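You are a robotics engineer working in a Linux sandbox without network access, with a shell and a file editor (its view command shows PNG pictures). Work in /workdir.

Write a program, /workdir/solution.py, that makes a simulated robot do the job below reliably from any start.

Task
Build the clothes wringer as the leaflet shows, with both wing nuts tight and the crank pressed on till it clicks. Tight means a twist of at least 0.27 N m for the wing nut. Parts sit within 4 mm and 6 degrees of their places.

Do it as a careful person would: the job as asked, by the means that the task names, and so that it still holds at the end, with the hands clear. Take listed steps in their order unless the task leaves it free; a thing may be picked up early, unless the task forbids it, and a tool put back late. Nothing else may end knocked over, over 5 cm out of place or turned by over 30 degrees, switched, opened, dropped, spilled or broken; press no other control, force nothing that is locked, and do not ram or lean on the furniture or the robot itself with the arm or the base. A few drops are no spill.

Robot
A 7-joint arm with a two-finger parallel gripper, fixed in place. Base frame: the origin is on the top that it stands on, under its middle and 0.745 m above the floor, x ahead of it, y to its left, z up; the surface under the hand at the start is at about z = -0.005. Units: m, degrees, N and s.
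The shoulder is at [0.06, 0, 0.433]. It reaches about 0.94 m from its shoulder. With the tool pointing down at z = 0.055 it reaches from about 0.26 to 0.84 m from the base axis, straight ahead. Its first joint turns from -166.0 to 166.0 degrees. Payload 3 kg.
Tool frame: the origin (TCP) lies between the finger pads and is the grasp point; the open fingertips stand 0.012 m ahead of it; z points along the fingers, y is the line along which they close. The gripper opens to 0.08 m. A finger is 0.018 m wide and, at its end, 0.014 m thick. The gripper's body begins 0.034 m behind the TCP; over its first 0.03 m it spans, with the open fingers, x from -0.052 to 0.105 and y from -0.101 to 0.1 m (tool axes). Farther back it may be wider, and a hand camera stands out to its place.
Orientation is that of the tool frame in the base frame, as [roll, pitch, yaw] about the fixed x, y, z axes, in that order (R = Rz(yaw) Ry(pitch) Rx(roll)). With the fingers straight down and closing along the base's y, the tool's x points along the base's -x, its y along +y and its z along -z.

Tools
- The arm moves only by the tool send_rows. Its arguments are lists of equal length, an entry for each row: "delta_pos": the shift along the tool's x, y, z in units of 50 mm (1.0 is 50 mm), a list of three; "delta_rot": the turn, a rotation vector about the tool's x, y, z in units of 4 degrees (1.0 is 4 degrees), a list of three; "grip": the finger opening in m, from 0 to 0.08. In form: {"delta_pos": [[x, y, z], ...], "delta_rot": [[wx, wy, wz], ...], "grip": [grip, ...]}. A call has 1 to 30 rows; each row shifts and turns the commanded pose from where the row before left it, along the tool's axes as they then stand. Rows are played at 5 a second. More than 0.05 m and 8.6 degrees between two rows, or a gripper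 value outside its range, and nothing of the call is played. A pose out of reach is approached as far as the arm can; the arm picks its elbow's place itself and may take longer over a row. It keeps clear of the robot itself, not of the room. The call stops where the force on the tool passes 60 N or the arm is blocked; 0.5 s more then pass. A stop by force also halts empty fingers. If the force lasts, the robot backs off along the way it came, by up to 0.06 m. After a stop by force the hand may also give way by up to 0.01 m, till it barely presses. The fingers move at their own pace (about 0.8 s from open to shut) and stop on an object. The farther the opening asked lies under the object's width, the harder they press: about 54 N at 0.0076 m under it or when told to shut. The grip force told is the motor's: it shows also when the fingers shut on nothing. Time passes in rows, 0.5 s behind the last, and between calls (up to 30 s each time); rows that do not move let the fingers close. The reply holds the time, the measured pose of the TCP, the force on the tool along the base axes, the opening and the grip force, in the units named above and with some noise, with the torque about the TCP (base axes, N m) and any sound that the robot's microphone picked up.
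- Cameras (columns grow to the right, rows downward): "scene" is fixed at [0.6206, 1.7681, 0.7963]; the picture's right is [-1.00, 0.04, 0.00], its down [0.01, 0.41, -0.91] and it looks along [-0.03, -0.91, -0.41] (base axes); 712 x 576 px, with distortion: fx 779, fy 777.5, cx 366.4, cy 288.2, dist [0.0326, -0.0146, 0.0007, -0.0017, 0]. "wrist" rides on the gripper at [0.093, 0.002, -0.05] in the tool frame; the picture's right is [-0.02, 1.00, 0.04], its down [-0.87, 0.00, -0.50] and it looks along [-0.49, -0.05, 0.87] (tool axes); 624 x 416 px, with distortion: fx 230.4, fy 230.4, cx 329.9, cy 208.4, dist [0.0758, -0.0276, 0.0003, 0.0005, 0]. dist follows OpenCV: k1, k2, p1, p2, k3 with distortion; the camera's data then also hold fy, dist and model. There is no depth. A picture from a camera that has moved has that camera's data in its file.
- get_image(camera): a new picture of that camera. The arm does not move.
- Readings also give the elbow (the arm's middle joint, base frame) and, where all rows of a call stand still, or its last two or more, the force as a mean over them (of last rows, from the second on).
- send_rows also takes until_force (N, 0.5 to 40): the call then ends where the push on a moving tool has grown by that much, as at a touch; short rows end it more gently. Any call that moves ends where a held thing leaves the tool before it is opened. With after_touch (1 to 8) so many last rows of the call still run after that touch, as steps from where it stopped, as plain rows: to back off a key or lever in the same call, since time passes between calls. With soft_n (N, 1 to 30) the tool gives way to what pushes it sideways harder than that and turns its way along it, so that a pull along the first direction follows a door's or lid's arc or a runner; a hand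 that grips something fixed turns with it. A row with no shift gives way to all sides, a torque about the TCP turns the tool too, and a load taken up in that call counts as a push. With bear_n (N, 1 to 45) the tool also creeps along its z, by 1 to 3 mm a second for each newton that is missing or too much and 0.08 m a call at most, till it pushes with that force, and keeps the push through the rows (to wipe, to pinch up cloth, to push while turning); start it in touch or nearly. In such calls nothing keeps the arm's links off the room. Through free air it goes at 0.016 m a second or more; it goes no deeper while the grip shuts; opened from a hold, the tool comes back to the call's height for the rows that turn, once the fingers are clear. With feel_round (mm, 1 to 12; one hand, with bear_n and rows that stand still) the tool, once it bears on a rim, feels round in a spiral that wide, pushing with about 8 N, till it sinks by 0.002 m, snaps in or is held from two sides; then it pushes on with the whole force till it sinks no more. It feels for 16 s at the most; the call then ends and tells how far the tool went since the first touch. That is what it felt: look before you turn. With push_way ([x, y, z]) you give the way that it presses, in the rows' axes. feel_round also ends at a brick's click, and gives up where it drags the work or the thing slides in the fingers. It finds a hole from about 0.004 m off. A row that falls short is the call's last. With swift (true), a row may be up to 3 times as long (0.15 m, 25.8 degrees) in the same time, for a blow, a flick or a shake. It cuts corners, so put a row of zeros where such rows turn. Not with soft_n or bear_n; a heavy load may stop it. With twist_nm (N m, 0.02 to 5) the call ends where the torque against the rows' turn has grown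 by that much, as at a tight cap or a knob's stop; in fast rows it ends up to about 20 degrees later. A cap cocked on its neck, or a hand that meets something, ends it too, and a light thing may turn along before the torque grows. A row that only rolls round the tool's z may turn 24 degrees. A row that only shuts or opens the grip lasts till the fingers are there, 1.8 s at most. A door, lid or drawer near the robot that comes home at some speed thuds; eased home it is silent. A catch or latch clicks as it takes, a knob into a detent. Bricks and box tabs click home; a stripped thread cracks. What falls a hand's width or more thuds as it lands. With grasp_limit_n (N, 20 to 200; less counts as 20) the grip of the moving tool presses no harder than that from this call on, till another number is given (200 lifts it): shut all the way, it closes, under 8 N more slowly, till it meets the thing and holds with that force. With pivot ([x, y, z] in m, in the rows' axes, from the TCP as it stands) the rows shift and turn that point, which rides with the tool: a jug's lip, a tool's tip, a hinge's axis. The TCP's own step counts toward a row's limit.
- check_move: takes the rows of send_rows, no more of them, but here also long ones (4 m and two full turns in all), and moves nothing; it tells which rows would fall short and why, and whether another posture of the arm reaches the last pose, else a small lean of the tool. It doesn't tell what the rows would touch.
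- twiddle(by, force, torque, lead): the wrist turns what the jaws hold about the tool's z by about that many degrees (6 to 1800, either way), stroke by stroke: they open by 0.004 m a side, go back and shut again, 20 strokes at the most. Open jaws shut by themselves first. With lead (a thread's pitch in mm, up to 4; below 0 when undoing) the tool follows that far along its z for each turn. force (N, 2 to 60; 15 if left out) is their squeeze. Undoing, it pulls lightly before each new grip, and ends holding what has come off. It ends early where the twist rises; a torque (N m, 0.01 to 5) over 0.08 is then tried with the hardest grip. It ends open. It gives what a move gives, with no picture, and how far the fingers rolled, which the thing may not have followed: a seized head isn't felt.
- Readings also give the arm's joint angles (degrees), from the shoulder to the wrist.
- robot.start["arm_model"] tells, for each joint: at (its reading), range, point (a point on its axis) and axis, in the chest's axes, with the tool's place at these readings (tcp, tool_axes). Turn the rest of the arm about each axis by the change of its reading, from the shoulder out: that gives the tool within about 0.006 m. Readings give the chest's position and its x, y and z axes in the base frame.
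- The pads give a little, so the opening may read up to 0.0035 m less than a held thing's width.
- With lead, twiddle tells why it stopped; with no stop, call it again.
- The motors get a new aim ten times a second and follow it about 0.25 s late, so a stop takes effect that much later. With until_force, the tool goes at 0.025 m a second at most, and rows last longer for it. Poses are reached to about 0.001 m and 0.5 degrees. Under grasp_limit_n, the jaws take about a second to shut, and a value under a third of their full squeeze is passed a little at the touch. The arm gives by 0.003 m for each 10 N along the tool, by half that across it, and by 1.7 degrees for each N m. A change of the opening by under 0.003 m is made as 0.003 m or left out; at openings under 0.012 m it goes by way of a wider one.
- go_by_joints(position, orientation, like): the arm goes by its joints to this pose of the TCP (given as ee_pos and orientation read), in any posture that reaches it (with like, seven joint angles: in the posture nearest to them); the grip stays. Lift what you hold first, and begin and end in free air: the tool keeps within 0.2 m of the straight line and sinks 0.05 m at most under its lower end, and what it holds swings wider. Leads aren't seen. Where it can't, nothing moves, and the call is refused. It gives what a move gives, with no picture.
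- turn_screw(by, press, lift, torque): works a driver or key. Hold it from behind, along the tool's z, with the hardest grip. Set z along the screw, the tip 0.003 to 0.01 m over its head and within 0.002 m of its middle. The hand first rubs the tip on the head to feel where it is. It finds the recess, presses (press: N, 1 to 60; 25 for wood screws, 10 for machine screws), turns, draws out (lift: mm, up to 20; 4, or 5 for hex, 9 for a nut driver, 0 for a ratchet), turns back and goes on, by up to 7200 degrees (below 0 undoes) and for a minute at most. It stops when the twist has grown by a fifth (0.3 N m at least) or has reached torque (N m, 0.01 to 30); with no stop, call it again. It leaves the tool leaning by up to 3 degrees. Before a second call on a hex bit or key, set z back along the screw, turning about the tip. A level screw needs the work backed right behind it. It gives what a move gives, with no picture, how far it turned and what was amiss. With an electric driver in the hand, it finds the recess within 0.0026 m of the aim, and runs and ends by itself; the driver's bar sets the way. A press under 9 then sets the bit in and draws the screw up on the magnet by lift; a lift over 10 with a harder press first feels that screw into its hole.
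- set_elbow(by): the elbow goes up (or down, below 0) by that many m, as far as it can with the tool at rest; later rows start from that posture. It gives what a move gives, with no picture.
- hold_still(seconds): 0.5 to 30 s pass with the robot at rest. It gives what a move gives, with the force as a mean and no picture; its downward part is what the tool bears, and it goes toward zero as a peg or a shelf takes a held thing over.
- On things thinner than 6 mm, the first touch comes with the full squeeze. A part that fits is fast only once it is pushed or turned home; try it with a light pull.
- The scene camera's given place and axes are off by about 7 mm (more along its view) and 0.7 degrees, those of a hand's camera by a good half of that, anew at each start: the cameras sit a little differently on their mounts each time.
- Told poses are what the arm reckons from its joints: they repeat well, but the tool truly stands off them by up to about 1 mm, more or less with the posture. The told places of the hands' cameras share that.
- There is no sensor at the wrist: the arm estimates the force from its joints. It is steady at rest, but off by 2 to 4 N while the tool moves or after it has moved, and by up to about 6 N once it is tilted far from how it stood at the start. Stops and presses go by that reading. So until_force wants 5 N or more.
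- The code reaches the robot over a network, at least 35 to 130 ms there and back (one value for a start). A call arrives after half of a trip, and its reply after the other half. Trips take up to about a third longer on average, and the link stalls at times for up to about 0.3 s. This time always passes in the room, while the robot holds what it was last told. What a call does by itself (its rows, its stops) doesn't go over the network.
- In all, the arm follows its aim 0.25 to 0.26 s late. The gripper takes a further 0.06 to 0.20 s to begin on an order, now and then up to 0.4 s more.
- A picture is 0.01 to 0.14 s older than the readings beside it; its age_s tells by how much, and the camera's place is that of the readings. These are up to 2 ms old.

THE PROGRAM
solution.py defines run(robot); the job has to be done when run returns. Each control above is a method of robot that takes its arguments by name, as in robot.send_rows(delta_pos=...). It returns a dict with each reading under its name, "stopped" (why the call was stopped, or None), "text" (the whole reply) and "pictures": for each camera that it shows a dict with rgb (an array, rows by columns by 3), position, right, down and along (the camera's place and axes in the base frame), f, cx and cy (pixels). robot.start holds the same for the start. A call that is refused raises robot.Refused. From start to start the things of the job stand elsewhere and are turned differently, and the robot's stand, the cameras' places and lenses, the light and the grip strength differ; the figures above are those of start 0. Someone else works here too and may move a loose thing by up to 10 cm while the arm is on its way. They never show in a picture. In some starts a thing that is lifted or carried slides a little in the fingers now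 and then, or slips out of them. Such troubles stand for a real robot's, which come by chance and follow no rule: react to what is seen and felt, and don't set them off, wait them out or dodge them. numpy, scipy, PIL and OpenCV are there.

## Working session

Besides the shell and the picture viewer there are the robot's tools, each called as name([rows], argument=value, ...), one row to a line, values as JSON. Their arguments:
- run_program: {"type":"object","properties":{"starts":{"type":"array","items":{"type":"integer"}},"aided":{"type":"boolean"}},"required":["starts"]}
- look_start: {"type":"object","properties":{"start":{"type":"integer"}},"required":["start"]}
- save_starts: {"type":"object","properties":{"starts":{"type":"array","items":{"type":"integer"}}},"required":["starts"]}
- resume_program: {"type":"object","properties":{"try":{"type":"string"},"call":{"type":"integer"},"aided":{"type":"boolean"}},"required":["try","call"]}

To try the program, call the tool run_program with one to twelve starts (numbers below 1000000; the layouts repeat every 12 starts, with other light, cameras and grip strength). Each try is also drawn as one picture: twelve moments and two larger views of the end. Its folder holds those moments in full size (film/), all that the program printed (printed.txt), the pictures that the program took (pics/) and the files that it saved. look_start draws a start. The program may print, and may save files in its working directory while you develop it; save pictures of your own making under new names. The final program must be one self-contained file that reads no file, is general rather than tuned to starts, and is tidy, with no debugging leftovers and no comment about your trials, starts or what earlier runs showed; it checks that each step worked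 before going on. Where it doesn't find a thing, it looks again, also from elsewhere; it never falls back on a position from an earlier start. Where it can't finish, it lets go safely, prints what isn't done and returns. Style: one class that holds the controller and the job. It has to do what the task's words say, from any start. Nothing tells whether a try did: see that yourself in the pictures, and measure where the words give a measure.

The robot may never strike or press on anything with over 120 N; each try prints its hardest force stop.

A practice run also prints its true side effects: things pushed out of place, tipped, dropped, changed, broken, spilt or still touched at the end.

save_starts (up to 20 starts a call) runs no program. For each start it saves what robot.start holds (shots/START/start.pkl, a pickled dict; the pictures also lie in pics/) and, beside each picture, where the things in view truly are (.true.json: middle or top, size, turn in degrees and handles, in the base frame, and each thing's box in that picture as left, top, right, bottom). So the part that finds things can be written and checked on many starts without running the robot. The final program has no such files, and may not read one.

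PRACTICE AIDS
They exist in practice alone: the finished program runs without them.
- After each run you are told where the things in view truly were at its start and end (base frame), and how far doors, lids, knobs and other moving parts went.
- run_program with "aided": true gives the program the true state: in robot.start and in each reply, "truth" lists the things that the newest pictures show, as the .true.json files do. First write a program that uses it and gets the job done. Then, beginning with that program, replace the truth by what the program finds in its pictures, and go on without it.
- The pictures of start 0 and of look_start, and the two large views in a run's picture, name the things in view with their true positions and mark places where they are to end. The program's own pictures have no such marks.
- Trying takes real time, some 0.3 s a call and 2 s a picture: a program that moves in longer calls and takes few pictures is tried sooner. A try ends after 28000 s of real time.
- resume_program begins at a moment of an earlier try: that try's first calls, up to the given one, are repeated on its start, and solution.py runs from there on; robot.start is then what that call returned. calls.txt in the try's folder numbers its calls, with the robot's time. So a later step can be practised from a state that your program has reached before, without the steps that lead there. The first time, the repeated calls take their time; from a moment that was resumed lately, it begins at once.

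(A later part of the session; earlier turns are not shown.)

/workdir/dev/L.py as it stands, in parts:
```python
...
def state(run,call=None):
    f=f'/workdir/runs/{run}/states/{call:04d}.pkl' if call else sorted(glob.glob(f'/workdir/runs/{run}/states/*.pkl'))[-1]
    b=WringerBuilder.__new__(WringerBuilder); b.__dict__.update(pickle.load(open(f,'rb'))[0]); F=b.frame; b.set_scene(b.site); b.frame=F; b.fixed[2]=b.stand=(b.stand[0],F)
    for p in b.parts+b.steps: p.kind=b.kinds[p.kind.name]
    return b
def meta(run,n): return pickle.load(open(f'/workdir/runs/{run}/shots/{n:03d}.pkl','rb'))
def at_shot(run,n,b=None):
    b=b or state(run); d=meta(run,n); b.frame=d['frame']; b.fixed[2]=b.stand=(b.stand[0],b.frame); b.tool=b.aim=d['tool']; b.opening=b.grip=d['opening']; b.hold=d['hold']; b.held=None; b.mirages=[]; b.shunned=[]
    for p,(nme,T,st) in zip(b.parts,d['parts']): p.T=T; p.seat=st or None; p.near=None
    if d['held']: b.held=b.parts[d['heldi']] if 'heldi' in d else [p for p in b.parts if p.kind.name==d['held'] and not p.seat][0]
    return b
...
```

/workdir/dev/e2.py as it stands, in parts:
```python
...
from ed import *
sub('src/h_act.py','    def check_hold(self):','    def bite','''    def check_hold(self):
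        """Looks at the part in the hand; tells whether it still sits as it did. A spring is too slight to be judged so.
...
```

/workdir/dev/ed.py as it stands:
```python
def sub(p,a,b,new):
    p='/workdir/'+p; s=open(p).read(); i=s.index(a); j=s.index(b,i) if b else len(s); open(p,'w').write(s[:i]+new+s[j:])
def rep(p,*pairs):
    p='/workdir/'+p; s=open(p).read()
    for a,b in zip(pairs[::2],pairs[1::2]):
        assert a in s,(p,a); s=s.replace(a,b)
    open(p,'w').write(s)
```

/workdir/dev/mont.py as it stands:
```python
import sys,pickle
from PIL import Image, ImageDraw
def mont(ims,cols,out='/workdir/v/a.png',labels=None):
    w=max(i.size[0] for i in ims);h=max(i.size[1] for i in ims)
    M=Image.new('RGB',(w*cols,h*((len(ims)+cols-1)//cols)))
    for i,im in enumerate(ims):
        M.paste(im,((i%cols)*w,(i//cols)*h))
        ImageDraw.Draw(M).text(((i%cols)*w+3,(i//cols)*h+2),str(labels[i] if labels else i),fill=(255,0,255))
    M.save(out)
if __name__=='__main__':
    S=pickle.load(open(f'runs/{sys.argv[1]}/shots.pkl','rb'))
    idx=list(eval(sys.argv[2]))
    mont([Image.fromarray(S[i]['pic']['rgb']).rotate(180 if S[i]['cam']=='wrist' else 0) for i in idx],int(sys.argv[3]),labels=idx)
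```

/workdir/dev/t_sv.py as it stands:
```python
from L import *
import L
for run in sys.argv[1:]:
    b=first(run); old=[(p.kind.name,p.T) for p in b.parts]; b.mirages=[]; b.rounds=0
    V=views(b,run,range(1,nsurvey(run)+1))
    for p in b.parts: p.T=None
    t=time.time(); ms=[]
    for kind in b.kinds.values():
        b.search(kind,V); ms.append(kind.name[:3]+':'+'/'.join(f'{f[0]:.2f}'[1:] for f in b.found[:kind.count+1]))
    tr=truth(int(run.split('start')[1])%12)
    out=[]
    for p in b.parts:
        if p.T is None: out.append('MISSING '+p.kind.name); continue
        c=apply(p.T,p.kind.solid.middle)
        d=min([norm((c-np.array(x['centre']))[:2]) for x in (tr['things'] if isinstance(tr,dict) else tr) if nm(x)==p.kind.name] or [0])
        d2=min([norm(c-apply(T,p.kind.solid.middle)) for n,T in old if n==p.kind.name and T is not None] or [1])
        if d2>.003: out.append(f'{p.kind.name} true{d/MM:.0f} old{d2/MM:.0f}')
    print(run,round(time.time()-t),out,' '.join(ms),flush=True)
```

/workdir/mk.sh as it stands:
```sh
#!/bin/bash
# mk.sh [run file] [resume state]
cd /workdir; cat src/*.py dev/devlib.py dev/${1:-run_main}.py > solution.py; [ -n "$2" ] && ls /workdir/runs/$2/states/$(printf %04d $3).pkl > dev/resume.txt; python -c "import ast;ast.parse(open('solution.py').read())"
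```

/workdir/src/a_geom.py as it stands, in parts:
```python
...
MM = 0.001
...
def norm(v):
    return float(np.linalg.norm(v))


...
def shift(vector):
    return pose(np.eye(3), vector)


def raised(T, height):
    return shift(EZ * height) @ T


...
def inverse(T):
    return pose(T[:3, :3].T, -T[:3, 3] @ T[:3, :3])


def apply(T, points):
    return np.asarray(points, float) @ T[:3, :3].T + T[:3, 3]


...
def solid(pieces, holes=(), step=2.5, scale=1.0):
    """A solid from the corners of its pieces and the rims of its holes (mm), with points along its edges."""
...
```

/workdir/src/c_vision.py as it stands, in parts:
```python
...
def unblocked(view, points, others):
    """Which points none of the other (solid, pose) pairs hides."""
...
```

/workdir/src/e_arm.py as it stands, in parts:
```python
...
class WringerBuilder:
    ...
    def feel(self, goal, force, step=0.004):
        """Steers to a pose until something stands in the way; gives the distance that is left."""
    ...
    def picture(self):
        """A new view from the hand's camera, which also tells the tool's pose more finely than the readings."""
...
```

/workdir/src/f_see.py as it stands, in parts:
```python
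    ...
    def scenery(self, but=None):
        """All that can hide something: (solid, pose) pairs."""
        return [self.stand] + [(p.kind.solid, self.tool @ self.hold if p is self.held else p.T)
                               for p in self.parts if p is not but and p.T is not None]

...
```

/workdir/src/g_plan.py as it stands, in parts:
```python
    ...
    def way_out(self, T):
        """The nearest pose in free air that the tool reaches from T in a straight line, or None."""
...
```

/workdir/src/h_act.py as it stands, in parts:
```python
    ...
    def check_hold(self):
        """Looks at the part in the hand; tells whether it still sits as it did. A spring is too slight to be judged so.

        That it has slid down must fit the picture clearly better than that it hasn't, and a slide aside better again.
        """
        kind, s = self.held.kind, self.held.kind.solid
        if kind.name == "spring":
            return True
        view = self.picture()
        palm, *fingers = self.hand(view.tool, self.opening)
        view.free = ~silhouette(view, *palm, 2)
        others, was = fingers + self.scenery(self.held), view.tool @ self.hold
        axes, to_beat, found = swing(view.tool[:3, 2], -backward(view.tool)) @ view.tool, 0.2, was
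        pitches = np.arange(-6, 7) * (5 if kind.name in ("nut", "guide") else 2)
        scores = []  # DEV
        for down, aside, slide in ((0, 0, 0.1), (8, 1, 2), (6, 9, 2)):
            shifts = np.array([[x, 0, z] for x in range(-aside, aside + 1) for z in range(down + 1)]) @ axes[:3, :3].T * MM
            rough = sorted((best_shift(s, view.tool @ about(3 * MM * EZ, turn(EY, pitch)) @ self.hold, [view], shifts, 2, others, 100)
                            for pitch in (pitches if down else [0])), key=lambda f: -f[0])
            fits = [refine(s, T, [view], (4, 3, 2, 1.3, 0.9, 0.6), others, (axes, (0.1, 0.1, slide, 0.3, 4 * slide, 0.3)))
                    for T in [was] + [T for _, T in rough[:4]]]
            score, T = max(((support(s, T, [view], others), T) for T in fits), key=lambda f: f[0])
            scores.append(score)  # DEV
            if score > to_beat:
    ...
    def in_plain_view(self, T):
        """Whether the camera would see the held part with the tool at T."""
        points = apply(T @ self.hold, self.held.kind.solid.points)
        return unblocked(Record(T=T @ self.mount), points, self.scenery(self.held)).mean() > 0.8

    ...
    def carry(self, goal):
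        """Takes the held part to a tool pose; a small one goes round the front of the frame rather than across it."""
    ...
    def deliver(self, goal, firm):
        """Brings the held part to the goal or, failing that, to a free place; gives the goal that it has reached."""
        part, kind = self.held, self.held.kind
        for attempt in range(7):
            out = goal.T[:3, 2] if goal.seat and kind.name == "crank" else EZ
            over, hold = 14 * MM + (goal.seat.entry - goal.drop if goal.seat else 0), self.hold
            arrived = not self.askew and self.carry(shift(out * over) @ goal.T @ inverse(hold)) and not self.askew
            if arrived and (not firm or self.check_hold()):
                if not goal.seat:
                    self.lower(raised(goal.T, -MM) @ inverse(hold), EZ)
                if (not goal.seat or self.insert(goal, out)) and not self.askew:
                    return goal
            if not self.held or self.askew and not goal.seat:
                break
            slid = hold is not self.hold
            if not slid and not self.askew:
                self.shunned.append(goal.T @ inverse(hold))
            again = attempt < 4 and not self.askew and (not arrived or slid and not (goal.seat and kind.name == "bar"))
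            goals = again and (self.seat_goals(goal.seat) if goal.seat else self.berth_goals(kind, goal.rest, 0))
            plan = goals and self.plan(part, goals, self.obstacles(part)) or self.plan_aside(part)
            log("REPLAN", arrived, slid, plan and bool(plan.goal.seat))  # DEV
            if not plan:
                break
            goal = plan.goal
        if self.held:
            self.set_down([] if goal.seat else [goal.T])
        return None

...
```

```bash
cd /workdir && cat src/a_geom.py src/b_tkinds.py
```

```text
"""Builds the hand clothes wringer from its kit, step by step as its leaflet shows."""
from types import SimpleNamespace as Record

import cv2
import numpy as np
from scipy import ndimage
from scipy.sparse import csr_matrix
from scipy.sparse.csgraph import dijkstra
from scipy.spatial import ConvexHull
from scipy.spatial.transform import Rotation

MM = 0.001
LET_GO = 5 * MM  # how much wider than a part the fingers open to let it go
FREE_AIR = 14 * MM  # the room that the hand keeps when it moves quickly
SEEN = 0.27  # the share of its edges that the pictures must bear out for a part to count as there
TIGHT = 0.52  # the twist that a wing nut gets (N m), well over the 0.27 asked for
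EX, EY, EZ = np.eye(3)
LEVEL = (np.eye(3), (20, 20, 0.1, 0.02, 0.02, 20))  # the freedom of a thing that slides on a level top


# ---------------------------------------------------------------- poses

def unit(v):
    v = np.asarray(v, float)
    return v / (np.sqrt((v * v).sum(-1, keepdims=True)) + 1e-12)


def norm(v):
    return float(np.linalg.norm(v))


def dot(a, b):
    return (a * b).sum(-1)


def cross(a, b):
    return np.array([a[1] * b[2] - a[2] * b[1], a[2] * b[0] - a[0] * b[2], a[0] * b[1] - a[1] * b[0]])


def rotation(vector):
    return cv2.Rodrigues(np.array(vector, float))[0]


def rotvec(matrix):
    return Rotation.from_matrix(matrix[:3, :3]).as_rotvec()


def pose(axes, place):
    T = np.eye(4)
    T[:3, :3], T[:3, 3] = axes, place
    return T


def shift(vector):
    return pose(np.eye(3), vector)


def raised(T, height):
    return shift(EZ * height) @ T


def at_mm(x, y, z):
    return shift(np.array([x, y, z]) * MM)


def turn(axis, degrees):
    return pose(rotation(unit(axis) * np.radians(degrees)), 0)


def inverse(T):
    return pose(T[:3, :3].T, -T[:3, 3] @ T[:3, :3])


def apply(T, points):
    return np.asarray(points, float) @ T[:3, :3].T + T[:3, 3]


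def about(point, T):
    """The turn T, made about a point instead of the origin."""
    return shift(point) @ T @ shift(-np.asarray(point))


def angle(a, b):
    return float(np.degrees(np.arctan2(norm(cross(a, b)), a @ b)))


def turn_between(A, B):
    return float(np.degrees(np.arccos(np.clip((np.sum(A[:3, :3] * B[:3, :3]) - 1) / 2, -1, 1))))


def rounded(T):
    """A pose as finely as the robot keeps it, so that rows add up without drift."""
    return pose(T[:3, :3], T[:3, 3].round(4))


def swing(a, b):
    """The shortest turn that takes direction a to direction b."""
    axis = cross(a, b)
    return turn(axis if norm(axis) > 1e-9 else cross(a, EX + EY / 3), angle(a, b))


# ---------------------------------------------------------------- solids: unions of convex pieces

def box(x0, x1, y0, y1, z0, z1):
    return np.array([[x, y, z] for x in (x0, x1) for y in (y0, y1) for z in (z0, z1)], float)


def circle(radius, z, x=0.0, y=0.0, sides=20):
    a = (np.arange(sides) + 0.5) * 2 * np.pi / sides
    r = radius * (1 + 2.5 / sides ** 2)
    return np.c_[x + r * np.cos(a), y + r * np.sin(a), np.full(sides, float(z))]


def rod(radius, z0, z1, x=0.0, y=0.0, sides=20):
    return np.vstack([circle(radius, z, x, y, sides) for z in (z0, z1)])


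def solid(pieces, holes=(), step=2.5, scale=1.0):
    """A solid from the corners of its pieces and the rims of its holes (mm), with points along its edges."""
    planes, edges, count = [], [], 0
    for corners in pieces:
        hull = ConvexHull(corners)
        faces = hull.equations
        planes.append(faces[np.unique(faces.round(4) + 0.0, axis=0, return_index=True)[1]])
        for f, (triangle, beside) in enumerate(zip(hull.simplices + count, hull.neighbors)):
            for k, g in enumerate(beside):
                if f < g and faces[f, :3] @ faces[g, :3] < 0.9999:
                    edges.append((triangle[k - 1], triangle[k - 2], faces[f, :3], faces[g, :3], False))
        count += len(corners)
    for rim, normal in holes:
        edges += [(count + k, count + (k + 1) % len(rim), normal, normal, True) for k in range(len(rim))]
        count += len(rim)
    corners = np.vstack(list(pieces) + [rim for rim, _ in holes])
    first, second, left, right, drawn = (np.array(column) for column in zip(*edges))
    counts = np.maximum(1, np.round(np.linalg.norm(corners[second] - corners[first], axis=1) / step)).astype(int)
    edge = np.repeat(np.arange(len(edges)), counts)
    share = np.concatenate([(np.arange(n) + 0.5) / n for n in counts])[:, None]
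    size = scale * MM
    a, b = corners[first[edge]] * size, corners[second[edge]] * size
    points, along, left, right = a + (b - a) * share, unit(b - a), left[edge], right[edge]
    s = Record(planes=np.vstack(planes) * [1, 1, 1, size], corners=np.vstack(pieces) * size,
               pieces=[p * size for p in pieces], starts=np.cumsum([0] + [len(p) for p in planes[:-1]]))
    s.middle, s.half = (s.corners.min(0) + s.corners.max(0)) / 2, np.ptp(s.corners, axis=0) / 2
    s.radius, s.pattern = np.linalg.norm(s.corners - s.middle, axis=1).max(), None
    filled = sum(distance(s, points + 0.2 * MM * (np.cos(t) * left + np.sin(t) * np.cross(along, left))) < 0
                 for t in (np.arange(16) + 0.5) * np.pi / 8)
    smooth = (np.sum(left * right, 1) > 0.85) & ~drawn[edge]
    keep = drawn[edge] | np.where(smooth, filled <= 8, (filled != 8) & (filled < 15))
    s.points, s.along, s.left, s.right, s.smooth = (v[keep] for v in (points, along, left, right, smooth))
    s.src = (first[edge][keep], second[edge][keep], share[keep])  # DEV
    return s


def distance(s, points):
    """Signed distance of points from a solid, a little short of the truth near its edges."""
    heights = s.planes[:, :3] @ points.T + s.planes[:, 3:]
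    return np.min([h.max(0) for h in np.split(heights, s.starts[1:])], axis=0)


def gap(a, b, limit):
    """The distance between two (solid, pose) pairs, where it is under the limit."""
    least = limit
    for (s, S), (t, T) in ((a, b), (b, a)):
        relative = inverse(S) @ T
        if np.any(np.abs(apply(relative, t.middle) - s.middle) > s.half + t.radius + limit):
            return limit
        points = apply(relative, t.points)
        points = points[np.all(np.abs(points - s.middle) < s.half + limit, axis=1)]
        if len(points):
            least = min(least, distance(s, points).min())
    return least


def hidden(s, points, eye, slack=0.3 * MM):
    """Which of the points the solid hides from the eye (all in the solid's axes)."""
    planes = s.planes.astype(np.float32)
    near = planes[:, :3] @ points.T.astype(np.float32) + (planes[:, 3:] + np.float32(slack))
    far = (planes[:, :3] @ eye + planes[:, 3] + slack).astype(np.float32)[:, None]
    crossing = near / (near - far + np.float32(1e-12))
    enter = np.where(near > 0, np.where(far > 0, 2, crossing), 0)
    leave = np.where((far > 0) & (near <= 0), crossing, 1)
    cuts = s.starts[1:]
    return np.any([a.max(0) < b.min(0) for a, b in zip(np.split(enter, cuts), np.split(leave, cuts))], axis=0)


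def edges_seen(s, eye):
    """Indices of the edge points of a solid that show from the eye (in the solid's axes)."""
    sight = eye - s.points
    left, right = np.sum(sight * s.left, 1) > 0, np.sum(sight * s.right, 1) > 0
    index = np.flatnonzero(np.where(s.smooth, left ^ right, left | right))
    return index[~hidden(s, s.points[index], eye)]


def kit(scale, hand):
    """The kinds of part. rests: which way is down, in the part's axes, and the turn after which it looks the same.

    A large part lies as its first rest tells, unless it has fallen.
    """
    upright, on_side, still = (-EZ, 180), (EX, 180), (-EZ, 1)
    table = {
        "pan": (1, "blue", pan_shape(), [upright, (EZ, 180), (EY, 360), (EX, 360)]),
        "top roller": (1, "red", roller_shape(118.2), [on_side]),
        "bar": (1, "brown", bar_shape(), [upright, (EY, 360), (unit([0, 0.61, 0.79]), 360)]),
        "drive roller": (1, "pale", roller_shape(DRIVE_END), [(EX, 360)]),
        "shelf": (1, "pale", shelf_shape(), [upright, (EY, 180)]),
        "fork": (2, "red", fork_shape(), [upright, (EX, 360), (EY, 360), (EZ, 180)]),
        "guide": (2, "yellow", tube_shape(10.43, 3.9, 22.8), [still, on_side]),
        "crank": (1, "black and brown", crank_shape(), [(unit([0.21, 0, -1]), 360), (EY, 360), (-EY, 360)]),
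        "nut": (2, "brass", nut_shape(), [upright] + [(unit([x, 1, 0]), 360) for x in (0, 0.33, -0.33)]),
        "block": (2, "black", block_shape(), [upright, (EX, 360), (EY, 360)]),
        "washer": (2, "steel and pale", tube_shape(10.6, 3.9, 3.0), [still]),
        "spring": (2, "steel", tube_shape(7.1, 4.9, 20.7), [still, on_side])}
    kinds = {}
    for name, (count, colour, shape, rests) in table.items():
        large = np.ptp(np.vstack(shape[0]), axis=0).max() > 100
        s = solid(*shape, step=4 if large else 2, scale=scale)
        clear = [grasp for grasp in grasps(name, scale)
                 if all(gap(piece, (s, np.eye(4)), MM) > 0.8 * MM for piece in hand(grasp.G, grasp.width + 12 * MM))]
        kinds[name] = Record(name=name, count=count, colour=colour, rests=rests[:1] if large else rests, falls=rests,
                             large=large, tube=rests[0] is still, solid=s, grasps=clear, hunts=0)
    coils = [(circle(6.2, z), side * EZ) for z in (6, 10.3, 14.7) for side in SIDES]
    kinds["spring"].solid.pattern = solid([rod(6.2, 2, 18.7)], coils, step=2, scale=scale)
    thin = kinds["washer"].solid
    thin.left = thin.right = np.sign(thin.points - thin.middle) * EZ
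    return kinds


def grasps(name, scale):
    """The ways to hold a kind of part.

    G is the tool's pose in the part's axes as the fingers close, and H once the part is lifted. fits: it may go into
    its seat so. firm: it sits in the fingers just so. grounded: the fingertips go down till they touch the table.
    """
    found = []

    def add(centre, closing, approach, width, depths, pitches, cost=0.0, roll=0.0, squares=False, **traits):
        base = pose(np.array([cross(closing, approach), closing, approach]).T, np.array(centre) * scale * MM)
        for rank, depth in enumerate(depths):
            for pitch in pitches:
                G, H = (base @ turn(EX, r) @ turn(EY, pitch) @ at_mm(0, 0, -depth) for r in (roll, 0 if squares else roll))
                found.append(Record(G=G, H=H, width=width * scale * MM, cost=cost + 0.4 * rank,
                                    **{"fits": True, "firm": True, "grounded": False, **traits}))

    def add_by_tips(point, under, closing, down, width, leans, cost, **traits):
        """Grasps in which the pads close on a given point with their lowest corners so far under it."""
        for lean in leans:
            tipped, level = turn(closing, lean)[:3, :3], cross(down, closing)
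            lowest = point + under * (down + (level / np.tan(np.radians(2 * lean)) if lean else 0))
            corner = 8.7 / scale * np.sign(lean) * (tipped @ level)
            add(lowest - corner, closing, tipped @ down, width, [12], [0], cost, fits=False, grounded=True, **traits)

    steep, slanted = (0, 8, -8, 16, -16, 24, -24, 31, -31), (38, -38, 45, -45, 52, -52, 60, -60)
    across = (75, -75, 90, -90, 110, -110)
    if name == "pan":
        for x in (0, 16, -16, 24, -24, 32, -32):
            add((x, 0, 15), EY, -EZ, 53.6, [6.5], steep[:3], abs(x) / 50)
        add((74, 0, 10.4), EY, -EZ, 53.6, [6], slanted + (120, -120, 128, -128, 135, -135), 2, fits=False)
        for side in SIDES:
            add((0, -20, 10.4), side * EZ, EY, 20.8, [3], steep[:5], 2, fits=False)
    elif "roller" in name:
        for z in (0, 14, -14, 26, -26):
            for side in SIDES:
                add((0, 0, z), side * EY, EX, 2 * ROLLER_RADIUS, [3], steep, abs(z) / 50)
    elif name == "fork":
        for y in (0, 11, -11):
            add((0, y, 54), EX, -EZ, 23.6, [4, 7], steep, abs(y) / 40)
        add((0, 0, 48), EX, -EZ, 23.6, [4], slanted, 0.5)
        add((0, 0, 48), EY, -EZ, 39.6, [4, 6], slanted, 1)
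        for closing, width in ((EX, 23.6), (EY, 39.6)):
            add((0, 0, 30), closing, -EZ, width, [5], across, 1, fits=False)
            add((0, 0, 12), closing, -EZ, width, [4], (128, -128, 135, -135, 142, -142, 180), 1, fits=False)
    elif name == "block":
        for y in (0, 6, -6, 11, -11):
            add((0, y, 9), EX, -EZ, 23.6, [5, 8], steep if y else steep + slanted, abs(y) / 40)
        add((0, 0, 8), EY, -EZ, 39.6, [5, 7], steep + slanted, 3)
        for closing, width in ((EX, 23.6), (EY, 39.6)):
            add((0, 0, 7), closing, -EZ, width, [6], across + (135, -135, 160, -160), 1, fits=False)
    elif name in ("spring", "guide"):
        width, depths = (15, [4, 7, 10, 12]) if name == "spring" else (20.9, [3, 7.5, 10])
        add((0, 0, 14), EY, -EZ, width, depths, steep + slanted)
        add((0, 0, 11), EY, -EZ, width, [7], across[:4], 1, fits=False)
        add((0, 0, 11), EZ, EX, 20.7 if name == "spring" else 22.8, [7], steep[:1], 3, fits=False)
    elif name == "washer":
        add((0, 0, 1.5), EY, -EZ, 21.2, [8, 9.5], steep[:3])
        add((0, 0, 1.5), EY, -EZ, 21.2, [12.5], steep[:1], 2, grounded=True)
        add_by_tips(EZ * 3, 1.5, EY, -EZ, 21.2, (10, -10, 20, -20, 30, -30), 3)
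    elif name == "bar":
        for x in (0, 18, -18, 34, -34):
            add((x, 0, 22), EY, -EZ, 16.2, [6.5, 9], steep, abs(x) / 25)
            for roll in (10, -10):
                add((x, 0, 22), EY, -EZ, 17.2, [9, 11, 13], steep, 2.5 + abs(x) / 25, roll, True, fits=False)
            for roll in (14, -14, 20, -20, 25, -25):
                _, closing, up = turn(EX, roll)[:3, :3].T
                edge = np.array([x, -27.6 * np.sign(roll), 17.5 * abs(closing[2]) / scale + 0.7])
                reach = (np.array([x, 8.1 * np.sign(roll), 26.5]) - edge) @ closing
                add_by_tips(edge + closing * reach / 2, 0, closing, -up, abs(reach), (0, 12, -12, 24, -24), abs(roll) / 3,
                            firm=False)
        for side in SIDES:
            for roll in (0, 18, -18, 26, -26):
                add((0, -20, 5.7), side * EZ, EY, 11.4 + abs(roll) / 8, [4], steep[:5], 2 + abs(roll) / 10, roll, True, fits=False)
        for x in (0, 62, -62, 82, -82, 102, -102):
            add((x, 0, 6), EY, -EZ, 55.2, [9, 13], steep[:1] + steep[3:] + slanted[:4], 2 + abs(x) / 25, fits=False)
    elif name == "nut":
        add((0, 0, 8), EY, -EZ, 14.9, [6], steep[:5])
        add((0, 0, 19), EX, -EZ, 37.7, [2], steep[:5], 1)
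        for tips in unit([[x, y, 0] for x in SIDES for y in (0, 0.3, -0.3)]):
            for down in (cross(EZ, tips), cross(tips, EZ)):
                add_by_tips(EZ * 18, 7.46 - 2 / scale, tips, down, 37.7 - 3 * abs(tips[1]), (0, 20, -20) + slanted[:6], 1)
    elif name == "shelf":
        for x in (0, 20, -20, 36, -36):
            for roll in (14, -14, 0):
                add((x, 0, 4.2), EY, -EZ, 35.3 if roll else 34.3, [7.5, 9.5], steep[:5], abs(x) / 25, roll)
        for x in (0, 35, -35, 58, -58, 78, -78):
            add_by_tips(np.array([x, 0, 5.7]), 4.2, EY, -EZ, 34.3, (0, 15, -15, 30, -30, 45, -45), 2 + abs(x) / 25)
            for side in SIDES:
                add((x, -11, 4.2), side * EZ, EY, 8.4, [4], steep[:5], 1 + abs(x) / 25, fits=False)
    elif name == "crank":
        for side in SIDES:
            add((0, 0, 12), side * EY, -EZ, 19.4, [3, 6], (24, 31, 38, 45, 52, -24, -31, -38, -45, -52))
            for closing in (EX, EY):
                add((37, 0, 50), side * closing, -EZ, 16.7, [4, 8], (0, 16, -16) + slanted + across, 1, fits=False)
            for up in SIDES:
                add((3, 0, 9.45), side * EZ, up * EY, 18.9, [4], (0, 16, -16), 2, fits=False)
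    return found


def pinches(s, T):
    """Ways to pinch a part from above however it lies, deepest first. It may turn between the pads."""
    points, found = apply(T, s.points), []
    flat = np.ptp(points[:, 2]) < 6 * MM
    for heading in range(0, 360, 15):
        for aside in (0, 5, -5):
            over = shift(points.mean(0)) @ turn(EZ, heading) @ turn(EY, 180) @ at_mm(aside, 0, 0)
            x, y, _ = apply(inverse(over), points).T
            low, high = (end(y[np.abs(x) < 10 * MM]) for end in (np.min, np.max))
            beside = [x[beyond] for beyond in (y < low - MM, y > high + MM) if beyond.any()]
            wedged = any(sides.min() < 0 < sides.max() for sides in beside)
            found += [Record(G=(G := inverse(T) @ over @ shift(EY * (low + high) / 2) @ turn(EY, pitch) @ at_mm(0, 0, -depth)),
                             H=G, width=high - low, cost=(depth / 7) ** 3 + abs(aside) / 5 + len(beside), fits=False,
                             firm=False, grounded=flat and depth > 10)
                      for pitch in (0, 20, -20, 38, -38) for depth in (5, 7.5, 10, 12.5) if high - low < 0.066 and not wedged]
    return sorted(found, key=lambda grasp: grasp.cost)


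def lookalikes(kind, T):
    """The poses in which a part looks as it does at T; a round one that lies is turned with its x about down."""
    if not kind.tube and "roller" not in kind.name:
        return [T] if kind.name == "crank" else [T, T @ turn(EZ, 180)]
    flip = about(kind.solid.middle, turn(EX, 180))
    if abs(T[2, 2]) > 0.7:
        return [(T if T[2, 2] > 0 else T @ flip) @ turn(EZ, a) for a in range(0, 360, 15)]
    T = T @ turn(EZ, np.degrees(np.arctan2(-T[2, 1], -T[2, 0])))
    return [P @ turn(EZ, a) for P in [T, T @ flip][:1 if kind.name == "drive roller" else 2] for a in (0, 10, -10, 20, -20)]


def unspun(kind, T, like):
    """The pose T, but for a round part without the turn about its own axis that sets it apart from the other pose."""
    if not kind.tube and "roller" not in kind.name:
        return T
    return pose(swing(like[:3, 2], T[:3, 2])[:3, :3] @ like[:3, :3], T[:3, 3])


def backward(T):
    """The way up for the tool at T that keeps to the plane of the pads."""
    return unit(EZ - T[:3, 1] * T[2, 1])


def outward(T):
    """The way along the pads that leads away from the robot's plinth, for a tool that stands beside it; else zero."""
    way = unit(T[:3, 3] * [1, 1, 0]) * (np.abs(T[:2, 3]).max() < 0.25)
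    return way - T[:3, 1] * (T[:3, 1] @ way)


def backed(T, length):
    """The tool's pose on the way to or from a grasp, so far above it."""
    return shift(backward(T) * length + outward(T) * max(0, length - 14 * MM)) @ T
```

```bash
cd /workdir && cat > dev/e1.py <<'E'
from L import *
import L
L.log=lambda *a:0
for run in sorted(os.path.basename(d) for d in glob.glob('/workdir/runs/025_start*')):
    b=state(run); last=None; out=[]
    for n in range(1,len(glob.glob(f'/workdir/runs/{run}/shots/*'))+1):
        d=meta(run,n)
        if d['held']=='guide' and not last:
            prev=meta(run,n-1); at_shot(run,n,b); b.held=min([p for p in b.parts if p.kind.name==d['held'] and p.T is not None and not p.seat],key=lambda p:norm((p.T-prev['tool'])[:2,3]))
            def vis(T): return unblocked(Record(T=T@b.mount),apply(T@b.hold,b.held.kind.solid.points),b.scenery(b.held)).mean()
            P=b.way_out(b.tool)
            out.append(f"{vis(b.tool):.2f}>{vis(P) if P is not None else -1:.2f} ({norm((P-b.tool)[:3,3])/MM if P is not None else -1:.0f}) up "+'/'.join(f'{vis(raised(P,u)):.1f}' for u in (.02,.04,.06,.08,.1)) if P is not None else 'none')
        last=d['held']
    print(run[-2:],' | '.join(out),flush=True)
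E
cd dev && timeout 500 python e1.py
```

```text
24 0.16>1.00 (75) up 1.0/1.0/1.0/1.0/1.0 | 1.00>1.00 (50) up 1.0/1.0/1.0/1.0/1.0
25 0.77>1.00 (55) up 1.0/1.0/1.0/1.0/1.0 | 1.00>1.00 (0) up 1.0/1.0/1.0/1.0/1.0 | 1.00>1.00 (60) up 1.0/1.0/1.0/1.0/1.0
26 0.20>1.00 (65) up 1.0/1.0/1.0/1.0/1.0 | 1.00>1.00 (50) up 1.0/1.0/1.0/1.0/1.0
27 0.60>1.00 (65) up 1.0/1.0/1.0/1.0/1.0 | 1.00>1.00 (50) up 1.0/1.0/1.0/1.0/1.0
28 0.20>1.00 (65) up 1.0/1.0/1.0/1.0/1.0 | 0.98>1.00 (50) up 1.0/1.0/1.0/1.0/1.0
29 0.97>1.00 (75) up 1.0/1.0/1.0/1.0/1.0 | 0.79>1.00 (40) up 1.0/1.0/1.0/1.0/1.0
30 0.22>1.00 (65) up 1.0/1.0/1.0/1.0/1.0 | 0.25>1.00 (65) up 1.0/1.0/1.0/1.0/1.0 | 0.69>1.00 (30) up 1.0/1.0/1.0/1.0/1.0
31 0.79>1.00 (55) up 1.0/1.0/1.0/1.0/1.0 | 1.00>1.00 (60) up 1.0/1.0/1.0/1.0/1.0
32 
33 0.36>1.00 (60) up 1.0/1.0/1.0/1.0/1.0 | 1.00>1.00 (50) up 1.0/1.0/1.0/1.0/1.0
34 
35 
```

```bash
cd /workdir/dev && cat > e1.py <<'E'
from ed import *
rep('src/h_act.py',
'''            arrived = not self.askew and self.carry(shift(out * over) @ goal.T @ inverse(hold)) and not self.askew
            if arrived and (not firm or self.check_hold()):
''','''            above = shift(out * over) @ goal.T @ inverse(hold)
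            stop = above if self.in_plain_view(above) else self.way_out(above)
            arrived = stop is not None and not self.askew and self.carry(stop) and not self.askew
            steady = arrived and (not firm or self.check_hold())
            if steady and stop is not above:
                arrived = steady = self.feel(above, 10) < 3 * MM and not self.askew
            if steady:
''',
'''        if kind.name == "spring":
            return True
        view = self.picture()''','''        if kind.name == "spring" or not self.in_plain_view(self.tool):
            return True
        view = self.picture()''',
'''in ((0, 0, 0.1), (8, 1, 2), (6, 9, 2)):''','''in ((0, 0, 0.1), (8, 1, 2), (6, 9, 2))[:2 + (kind.name == "guide")]:''')
E
python e1.py; grep -n "above" ../src/*.py | grep -v '"""' | head -20; cd /workdir; cat src/c_vision.py src/d_find.py
```

```text
../src/c_vision.py:206:def above(value, low, high):
../src/c_vision.py:215:        plain = above(np.abs(red) + np.abs(yellow), 0.4, 0.25)
../src/c_vision.py:216:        black, brown = above(g, -0.45, -0.85) * plain, above(red, 0.1, 0.18) * above(red + yellow, 0.24, 0.36)
../src/c_vision.py:218:        busy = above(cv2.medianBlur(cv2.convertScaleAbs(slope, alpha=2.5), 11).astype(np.float32), 30, 130)
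../src/c_vision.py:219:        pale, steel = above(g, 0.1, 0.3) * view.board, busy * plain * above(g, -1.2, -0.6)
../src/c_vision.py:220:        found = {"blue": above(red + yellow, -0.15, -0.35), "red": above(red, 0.28, 0.42),
../src/c_vision.py:221:                 "brown": brown * above(red, 0.6, 0.45), "yellow": above(yellow - red, 0.15, 0.4),
../src/c_vision.py:222:                 "brass": above(yellow, 0.25, 0.45) * above(yellow - red, 0.05, 0.25),
../src/c_vision.py:224:                 "pale": pale, "steel": steel, "steel and pale": np.maximum(steel, pale * above(red + yellow, 0.3, 0.2))}[colour]
../src/g_plan.py:15:        cost = (lean / 60 + 3 * above(np.abs(arm.roll), 130, 180) ** 2 + 6 * above(arm.bend, 25, -25) ** 2
../src/g_plan.py:16:                + 2 * arm.aside ** 2 + 2 * above(arm.spare, 0.04, 0.005) ** 2 + 3 * above(arm.spare, 0.39, 0.425))
../src/g_plan.py:100:        costs = (4 * above(room, 0.08, 0) ** 2 + 2 * above(beside, 0.13, 0.05) + np.linalg.norm(points - part.T[:3, 3], axis=1)
../src/h_act.py:153:            above = shift(out * over) @ goal.T @ inverse(hold)
../src/h_act.py:154:            stop = above if self.in_plain_view(above) else self.way_out(above)
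../src/h_act.py:157:            if steady and stop is not above:
../src/h_act.py:158:                arrived = steady = self.feel(above, 10) < 3 * MM and not self.askew


# ---------------------------------------------------------------- pictures

def make_view(picture):
    """A picture with its camera: T takes camera axes to the base frame."""
    u, _, vt = np.linalg.svd(np.array([picture[k] for k in ("right", "down", "along")], float).T)
    K = np.diag([picture["f"], picture.get("fy", picture["f"]), 1.0])
    K[:2, 2] = picture["cx"] - 0.5, picture["cy"] - 0.5
    rgb = np.ascontiguousarray(picture["rgb"], np.uint8)
    root = np.sqrt(cv2.GaussianBlur(rgb.astype(np.float32), (0, 0), 0.6) + 12) * 20
    mix = np.float32([[0.33, 0.34, 0.33], [0.9, -0.9, 0], [0.4, 0.4, -0.8]])
    told = pose(u @ vt, picture["position"])
    return Record(rgb=rgb, tone=cv2.transform(root, mix), told=told, T=told, K=K, f=float(picture["f"]),
                  dist=np.array(picture.get("dist", np.zeros(5)), float), free=np.ones(rgb.shape[:2], bool), maps={})


def project(view, points):
    """Pixels of points in the base frame; those out of the camera's sight fall far outside the picture."""
    c = (np.asarray(points) - view.T[:3, 3]) @ view.T[:3, :3]
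    depth = np.maximum(c[..., 2], 1e-4)
    x, y = c[..., 0] / depth, c[..., 1] / depth
    r = np.minimum(x * x + y * y, 4.0)
    k1, k2, p1, p2, k3 = view.dist
    radial = 1 + r * (k1 + r * (k2 + r * k3)) + (r < 4) * 2 * (p1 * y + p2 * x)
    return np.stack([(x * radial + p2 * r) * view.K[0, 0] + view.K[0, 2],
                     (y * radial + p1 * r) * view.K[1, 1] + view.K[1, 2]], -1)


def camera_rays(view, pixels):
    flat = cv2.undistortPointsIter(np.asarray(pixels, float).reshape(-1, 1, 2), view.K, view.dist, None, None,
                                   (cv2.TERM_CRITERIA_COUNT, 20, 0)).reshape(-1, 2)
    return unit(np.c_[flat, np.ones(len(flat))])


def in_sight(view, pixels, margin=4):
    """Which pixels lie in the picture and are not covered by the hand."""
    h, w = view.free.shape
    u, v = pixels[..., 0], pixels[..., 1]
    inside = (u > margin) & (v > margin) & (u < w - 1 - margin) & (v < h - 1 - margin)
    return inside & view.free[np.clip(v + 0.5, 0, h - 1).astype(int), np.clip(u + 0.5, 0, w - 1).astype(int)]


def sample(image, pixels):
    grid = np.clip(pixels, -9, 9999).astype(np.float32).reshape(len(pixels), -1, 2)
    values = cv2.remap(image, grid, None, cv2.INTER_LINEAR, borderMode=cv2.BORDER_REPLICATE)
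    return values.reshape(pixels.shape[:-1] + image.shape[2:])


def unblocked(view, points, others):
    """Which points none of the other (solid, pose) pairs hides."""
    eye, clear = view.T[:3, 3], np.ones(len(points), bool)
    reach = np.linalg.norm(points - eye, axis=1)
    rays = (points - eye) / reach[:, None]
    for s, T in others:
        middle = apply(T, s.middle) - eye
        ahead = rays @ middle
        near = clear & (middle @ middle - ahead ** 2 < s.radius ** 2) & (ahead < reach + s.radius)
        if near.any():
            back = inverse(T)
            clear[near] = ~hidden(s, apply(back, points[near]), apply(back, eye))
    return clear


def edge_pixels(view, points, along, others=()):
    """Those of the edge points that a view shows: their places, pixels and normals in the picture."""
    pixels = project(view, points)
    tangent = project(view, points + along * MM) - pixels
    per_mm = view.f * MM / np.linalg.norm(points - view.T[:3, 3], axis=1)
    keep = in_sight(view, pixels) & (np.linalg.norm(tangent, axis=1) > 0.25 * per_mm)
    keep[keep] = unblocked(view, points[keep], others)
    view.kept = keep  # DEV
    return points[keep], pixels[keep], unit(tangent[keep, ::-1] * [1, -1])


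def outline(s, T, view, others=()):
    """The edge points of a solid at pose T that a view shows."""
    index = edges_seen(s, apply(inverse(T), view.T[:3, 3]))
    view.index = index  # DEV
    return edge_pixels(view, apply(T, s.points[index]), s.along[index] @ T[:3, :3].T, others)


def steps_across(view, pixels, normals, reach, count=3):
    """Offsets (px) and heights of the strongest steps in the picture across each edge point."""
    offsets = np.arange(-reach - 1.25, reach + 1.3, 0.5)
    line = pixels[:, None] + normals[:, None] * offsets[:, None]
    side = (normals[:, ::-1] * [-1.3, 1.3])[:, None]
    profile = sum(sample(view.tone, line + side * k) for k in (-1, 0, 1)) / 3
    slope = np.linalg.norm(profile[:, 3:] - profile[:, :-3], axis=2)
    before, here, after = slope[:, :-2], slope[:, 1:-1], slope[:, 2:]
    height = np.where((here > before) & (here >= after), here, 0)
    place = offsets[1:-4] + 0.75 + 0.25 * (after - before) / np.maximum(2 * here - before - after, 1e-3) * (height > 0)
    best = np.argsort(-height, axis=1)[:, :count]
    return np.take_along_axis(place, best, 1), np.take_along_axis(height, best, 1)


def edge_terms(view, points, pixels, normals, sigma, faint=12.0):
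    """For each edge point: the picture's steps near it, how far to trust them, and its pixels of shift per metre."""
    place, height = steps_across(view, pixels, normals, np.ceil(2.2 * sigma + 0.5))
    moved = project(view, points[:, None] + np.eye(3) * 1e-5) - pixels[:, None]
    return Record(points=points, place=place, trust=height ** 2 / (height ** 2 + faint ** 2),
                  gain=np.einsum("nij,nj->ni", moved, normals) / 1e-5)


def match_steps(place, trust, moved, sigma):
    """Softly assigns edge points to steps: weight and offset for each point."""
    w = trust * np.exp(-0.5 * ((place - moved[:, None]) / sigma) ** 2)
    total = w.sum(1)
    return total / (total + 0.25), (w * place).sum(1) / (total + 1e-9)


def edge_maps(view, spread):
    """For eight directions, how much like an edge the picture is at or near each pixel (0 to 255)."""
    if spread not in view.maps:
        gx, gy = (cv2.Sobel(view.tone, -1, dx, 1 - dx, scale=1 / 8) for dx in (1, 0))
        a, b = (cv2.GaussianBlur(cv2.transform(m, np.ones((1, 3))), (0, 0), 0.6) for m in (gx * gx - gy * gy, 2 * gx * gy))
        power = cv2.magnitude(a, b) + 1e-3
        crest = power / (power + 4.5 ** 2) * np.sqrt(power / cv2.dilate(power, np.ones((3, 3))))
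        disc = cv2.getStructuringElement(cv2.MORPH_ELLIPSE, (2 * spread + 1,) * 2)
        maps = []
        for t in np.arange(8, dtype=np.float32) * np.float32(np.pi / 4):
            m = cv2.convertScaleAbs(crest * np.maximum((a * np.cos(t) + b * np.sin(t)) / power, 0) ** 2, alpha=255)
            maps.append(cv2.GaussianBlur(cv2.dilate(m, disc), (0, 0), 0.7 * spread) if spread else m)
        view.maps[spread] = np.array(maps)
    return view.maps[spread]


def edge_response(view, pixels, normals, spread):
    direction = np.round(np.arctan2(normals[:, 1], normals[:, 0]) * 8 / np.pi).astype(int) % 8
    h, w = view.free.shape
    u, v = (np.clip(pixels[..., k] + 0.5, 0, n - 1).astype(int) for k, n in enumerate((w, h)))
    return edge_maps(view, spread).ravel()[(direction * h + v) * w + u] / 255


def support(s, T, views, others=(), spread=0):
    """The share of the solid's visible edges, and more loosely of the pattern on it, that the pictures bear out."""
    found = [edge_response(view, *outline(s, T, view, others)[1:], spread) for view in views]
    share = float(np.concatenate(found).sum() / (sum(map(len, found)) + 0.05 * len(s.points)))
    return (share + support(s.pattern, T, views, others, 2)) / 2 if s.pattern else share


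def best_shift(s, T, views, shifts, spread, others=(), most=60):
    """Tries the pose at each of the shifts; gives the best score and pose."""
    total, count = np.zeros(len(shifts)), 6
    for view in views:
        points, pixels, normals = outline(s.pattern or s, T, view, others)
        few = np.linspace(0, len(points) - 1, min(most, len(points))).astype(int)
        slopes = (project(view, points[few, None] + np.eye(3) * MM) - pixels[few, None]) / MM
        moved = (shifts @ slopes.transpose(1, 0, 2).reshape(3, -1)).reshape(len(shifts), -1, 2)
        total += edge_response(view, pixels[few] + moved, normals[few], spread).sum(1)
        count += len(few)
    best = int(np.argmax(total))
    return total[best] / count, shift(shifts[best]) @ T


def grid(reach, step, heights=(0.0,)):
    side = np.arange(-(reach // step), reach // step + 1) * step
    return np.array([[x, y, z] for x in side for y in side for z in heights if np.hypot(x, y) <= reach])


def refine(s, T, views, sigmas=(3, 2, 1.3, 0.9, 0.6), others=(), slack=None):
    """Moves a pose until the solid's edges lie on those in the pictures.

    slack = (axes, six spreads in mm and degrees) holds the pose near the one given, along and about those axes.
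    """
    axes, spreads = slack or (np.eye(3), (30, 30, 30, 60, 60, 60))
    root = np.kron(np.eye(2), axes[:3, :3].T) / (np.array(spreads) * np.repeat([MM, np.pi / 180], 3))[:, None]
    hold, gone = root.T @ root, np.zeros(6)
    for sigma in sigmas:
        middle = apply(T, s.middle)
        terms = [edge_terms(view, *seen, sigma) for view in views if len((seen := outline(s, T, view, others))[0])]
        if not terms:
            break
        J = np.vstack([np.c_[e.gain, np.cross(e.points - middle, e.gain)] for e in terms])
        place, trust = np.vstack([e.place for e in terms]), np.vstack([e.trust for e in terms])
        x = np.zeros(6)
        for _ in range(5):
            weight, offset = match_steps(place, trust, J @ x, sigma)
            x = np.linalg.solve((J.T * weight) @ J + hold, J.T @ (weight * offset) - hold @ gone)
        T = shift(x[:3]) @ about(middle, pose(rotation(x[3:]), 0)) @ T
        gone += x
    return T


def silhouette(view, s, T, grow=0):
    """The pixels that a solid at pose T covers."""
    mask = np.zeros(view.free.shape, np.uint8)
    for piece in s.pieces:
        corners = apply(T, piece)
        if np.all((corners - view.T[:3, 3]) @ view.T[:3, 2] > 5 * MM):
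            rim = cv2.convexHull(np.round(project(view, corners) * 8).astype(np.int32))
            cv2.fillConvexPoly(mask, rim, 1, shift=3)
            if grow:
                cv2.polylines(mask, [rim], True, 1, 2 * grow, shift=3)
    return mask > 0


def covered(view, things):
    """The pixels that any of the (solid, pose) pairs covers."""
    key = b"".join(T.tobytes() for _, T in things)
    if view.maps.get("things") != key:
        view.maps.update(things=key, covered=np.any([silhouette(view, s, T, 2) for s, T in things], axis=0))
    return view.maps["covered"]


def above(value, low, high):
    return np.clip((value - low) / (high - low), 0, 1)


def colour_map(view, colour):
    """How much each pixel looks like the colour (0 to 1), judged against the grey of the kit's board."""
    if colour not in view.maps:
        r, g, b = np.moveaxis(np.log(cv2.GaussianBlur(view.rgb.astype(np.float32), (0, 0), 0.8) + 8) - view.grey, 2, 0)
        red, yellow = r - g, g - b
        plain = above(np.abs(red) + np.abs(yellow), 0.4, 0.25)
        black, brown = above(g, -0.45, -0.85) * plain, above(red, 0.1, 0.18) * above(red + yellow, 0.24, 0.36)
        slope = cv2.magnitude(*(cv2.Sobel(view.tone[..., 0], -1, dx, 1 - dx) for dx in (1, 0)))
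        busy = above(cv2.medianBlur(cv2.convertScaleAbs(slope, alpha=2.5), 11).astype(np.float32), 30, 130)
        pale, steel = above(g, 0.1, 0.3) * view.board, busy * plain * above(g, -1.2, -0.6)
        found = {"blue": above(red + yellow, -0.15, -0.35), "red": above(red, 0.28, 0.42),
                 "brown": brown * above(red, 0.6, 0.45), "yellow": above(yellow - red, 0.15, 0.4),
                 "brass": above(yellow, 0.25, 0.45) * above(yellow - red, 0.05, 0.25),
                 "black": black, "black and brown": np.maximum(black, brown),
                 "pale": pale, "steel": steel, "steel and pale": np.maximum(steel, pale * above(red + yellow, 0.3, 0.2))}[colour]
        view.maps[colour] = (found * 255).astype(np.uint8)
    return view.maps[colour]


def calibrate(views, frame, scale, lens, sigmas):
    """Fits the frame's pose, the kit's size and the true seat of the hand's camera to the frame and the pads."""
    spreads = np.r_[[20 * MM] * 3, np.radians([0.02, 0.02, 10]), [3 * MM] * 3, np.radians([0.25] * 3), 0.02]
    hold = np.diag(spreads ** -2.0)
    for sigma in sigmas:
        s, rows = solid(*frame_shape(), step=4, scale=scale), []
        for view in views:
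            view.T = view.told @ lens
            whole = Record(**{**vars(view), "free": np.ones_like(view.free)})
            marks, along = pad_marks(view.opening)
            pads = edge_pixels(whole, apply(view.tool, marks), along @ view.tool[:3, :3].T)
            for seen, faint, fixed in ((outline(s, frame, view), 12, 1), (pads, 30, 0)):
                if len(seen[0]):
                    e = edge_terms(view, *seen, sigma, faint)
                    arm, sight, axes = e.points - frame[:3, 3], e.points - view.T[:3, 3], view.T[:3, :3]
                    rows.append((np.c_[e.gain * fixed, np.cross(arm, e.gain) * fixed, -e.gain @ axes,
                                       -np.cross(sight, e.gain) @ axes, np.sum(arm * e.gain, 1) * fixed],
                                 e.place, e.trust))
        J, place, trust = (np.vstack(column) for column in zip(*rows))
        gone = np.r_[0, 0, 0, rotvec(swing(EZ, frame[:3, 2])), lens[:3, 3], rotvec(lens), 0]
        x = np.zeros(13)
        for _ in range(6):
            weight, offset = match_steps(place, trust, J @ x, sigma)
            weight = weight / sigma ** 2
            x = np.linalg.solve((J.T * weight) @ J + hold, J.T @ (weight * offset) - hold @ gone)
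        frame = shift(x[:3]) @ about(frame[:3, 3], pose(rotation(x[3:6]), 0)) @ frame
        lens, scale = lens @ pose(rotation(x[9:12]), x[6:9]), scale * (1 + x[12])
    for view in views:
        view.T = view.told @ lens
    return frame, scale, lens


def views_of(place, radius, views, count=5):
    """The nearest views that show most of a ball."""
    rim = place + np.array([EX, EY, -EX, -EY, 0 * EZ]) * min(radius * 0.7, 0.025)
    shown = [v for v in views if in_sight(v, project(v, rim)).sum() >= 4 and norm(v.T[:3, 3] - place) < 0.35 + 2 * radius]
    return sorted(shown, key=lambda v: norm(v.T[:3, 3] - place))[:count]


def polish(s, starts, views, others, worth):
    """The pose of most worth reached from the given ones, also by tipping the best of them this way and that."""
    def fitted(T):
        T = refine(s, T, views, (2.5, 2, 1.5, 1, 0.7), others)
        return worth(T), T

    best = max(map(fitted, starts), key=lambda found: found[0])
    for _ in range(3):
        T = best[1]
        arms = np.ptp(s.corners, axis=0)
        tipped = [T @ about(s.middle, turn(axis, sign * min(16, 0.9 / np.delete(arms, k).max())))
                  for k, axis in enumerate(np.eye(3)) for sign in SIDES]
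        other = max(map(fitted, tipped), key=lambda found: found[0])
        settled, best = other[0] < best[0] + 0.015, max(best, other, key=lambda found: found[0])
        if settled:
            break
    return best[1]


def resting(s, down):
    """The pose of a solid that lies over the origin with the given direction down."""
    T = swing(down, -EZ)
    return shift(-np.r_[apply(T, s.middle)[:2], apply(T, s.corners)[:, 2].min()]) @ T


def rough_poses(kind, place, views, others, reach, floors):
    """Scored poses, best first, of a part that rests near a place on one of the floors (heights)."""
    s, found = kind.solid, []
    step = 4 * MM if kind.large else 2 * MM
    shifts = grid(reach, step, floors)
    for down, period in kind.rests:
        lying = resting(s, down)
        for heading in range(0, period, 5 if kind.large else 12):
            T = shift(place * [1, 1, 0] + EZ * np.mean(floors)) @ turn(EZ, heading) @ lying
            found.append(best_shift(s, T, views, shifts - EZ * np.mean(floors), 3 if kind.large else 2, others, 40))
    return sorted(found, key=lambda f: -f[0])


def nearest_rest(kind, T):
    """The direction that would point down if the part lay in the rest that is nearest to its pose."""
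    downs = [down for down, _ in kind.rests]
    if kind.tube or "roller" in kind.name:
        downs = [unit(-T[2, :3] * (np.abs(down) if down[2] else 1 - EZ)) for down in downs]
    return T[:3, :3] @ max(downs + [down * [-1, -1, 1] for down in downs], key=lambda down: -T[2, :3] @ down)


def sight_frame(view):
    """The rough pose of the frame, the green thing on the table, in one view; None if it doesn't show."""
    s = solid(*frame_shape(), step=5)
    r, g, b = np.moveaxis(np.log(cv2.GaussianBlur(view.rgb.astype(np.float32), (0, 0), 1) + 8), 2, 0)
    eye, places = view.T[:3, 3], []
    for green, blue in ((0.3, -0.08), (0.3, 0.08), (0.18, 0.0), (0.4, 0.25)):
        _, _, stats, centres = cv2.connectedComponentsWithStats(((g - r > green) & (b - g < blue)).astype(np.uint8))
        for k in np.argsort(-stats[1:, 4])[:4] + 1:
            ray = view.T[:3, :3] @ camera_rays(view, centres[k])[0]
            place = (eye + ray * (0.04 - eye[2]) / ray[2]) * [1, 1, 0.1]
            if ray[2] < 0 and 0.3 < norm(place) < 0.85 and stats[k, 4] > 80 and all(norm(place - p) > 0.04 for p in places):
                places.append(place)
    shifts = grid(0.11, 0.006)
    rough = sorted((best_shift(s, shift(place) @ turn(EZ, a), [view], shifts, 3, most=150)
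                    for place in places for a in range(0, 360, 4)), key=lambda f: -f[0])
    fits = [refine(s, best_shift(s, T, [view], shifts / 3, 3, most=150)[1], [view], (5, 4, 3, 2, 1.3),
                   slack=(np.eye(3), (50, 50, 3, 0.02, 0.02, 30))) for _, T in rough[:12]]
    score, frame = max(((support(s, T, [view]), T) for T in fits), key=lambda f: f[0], default=(0, None))
    return frame if score > 0.33 else None
```

```bash
cd /workdir && sed -i '153,158s/\babove\b/poised/g' src/h_act.py && sed -i 's/\babove(/ramp(/g' src/*.py && grep -n "above(" dev/*.py | head -3; sed -n 150,160p src/h_act.py; ./mk.sh run_main; cd dev; (timeout 3000 python t_sv.py $(ls -d ../runs/030_start* ../runs/025_start* | xargs -n1 basename) > /tmp/tsv.txt 2>&1 &) ; sleep 200; cut -c1-330 /tmp/tsv.txt
```

```text
        for attempt in range(7):
            out = goal.T[:3, 2] if goal.seat and kind.name == "crank" else EZ
            over, hold = 14 * MM + (goal.seat.entry - goal.drop if goal.seat else 0), self.hold
            poised = shift(out * over) @ goal.T @ inverse(hold)
            stop = poised if self.in_plain_view(poised) else self.way_out(poised)
            arrived = stop is not None and not self.askew and self.carry(stop) and not self.askew
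            steady = arrived and (not firm or self.check_hold())
            if steady and stop is not poised:
                arrived = steady = self.feel(poised, 10) < 3 * MM and not self.askew
            if steady:
                if not goal.seat:
025_start24 57 [] pan:.93/.87 top:.86 bar:.65/.52 dri:.76/.42 she:.87 for:.88/.84 gui:.97/.89/.40 cra:.67/.32 nut:.77/.74 blo:.67/.62/.34 was:.84/.84/.77 spr:.66/.63/.45
025_start25 46 [] pan:.93/.93 top:.85 bar:.80 dri:.78 she:.85/.83 for:.91/.85/.35 gui:.02/.89/.32 cra:.69 nut:.79/.76 blo:.69/.61/.37 was:.79/.74/.43 spr:.77/.76/.40
025_start26 48 [] pan:.94/.94 top:.85 bar:.86/.43 dri:.75 she:.97 for:.88/.79/.34 gui:.95/.92/.35 cra:.68 nut:.78/.77 blo:.69/.56/.37 was:.86/.80/.33 spr:.74/.72/.45
```

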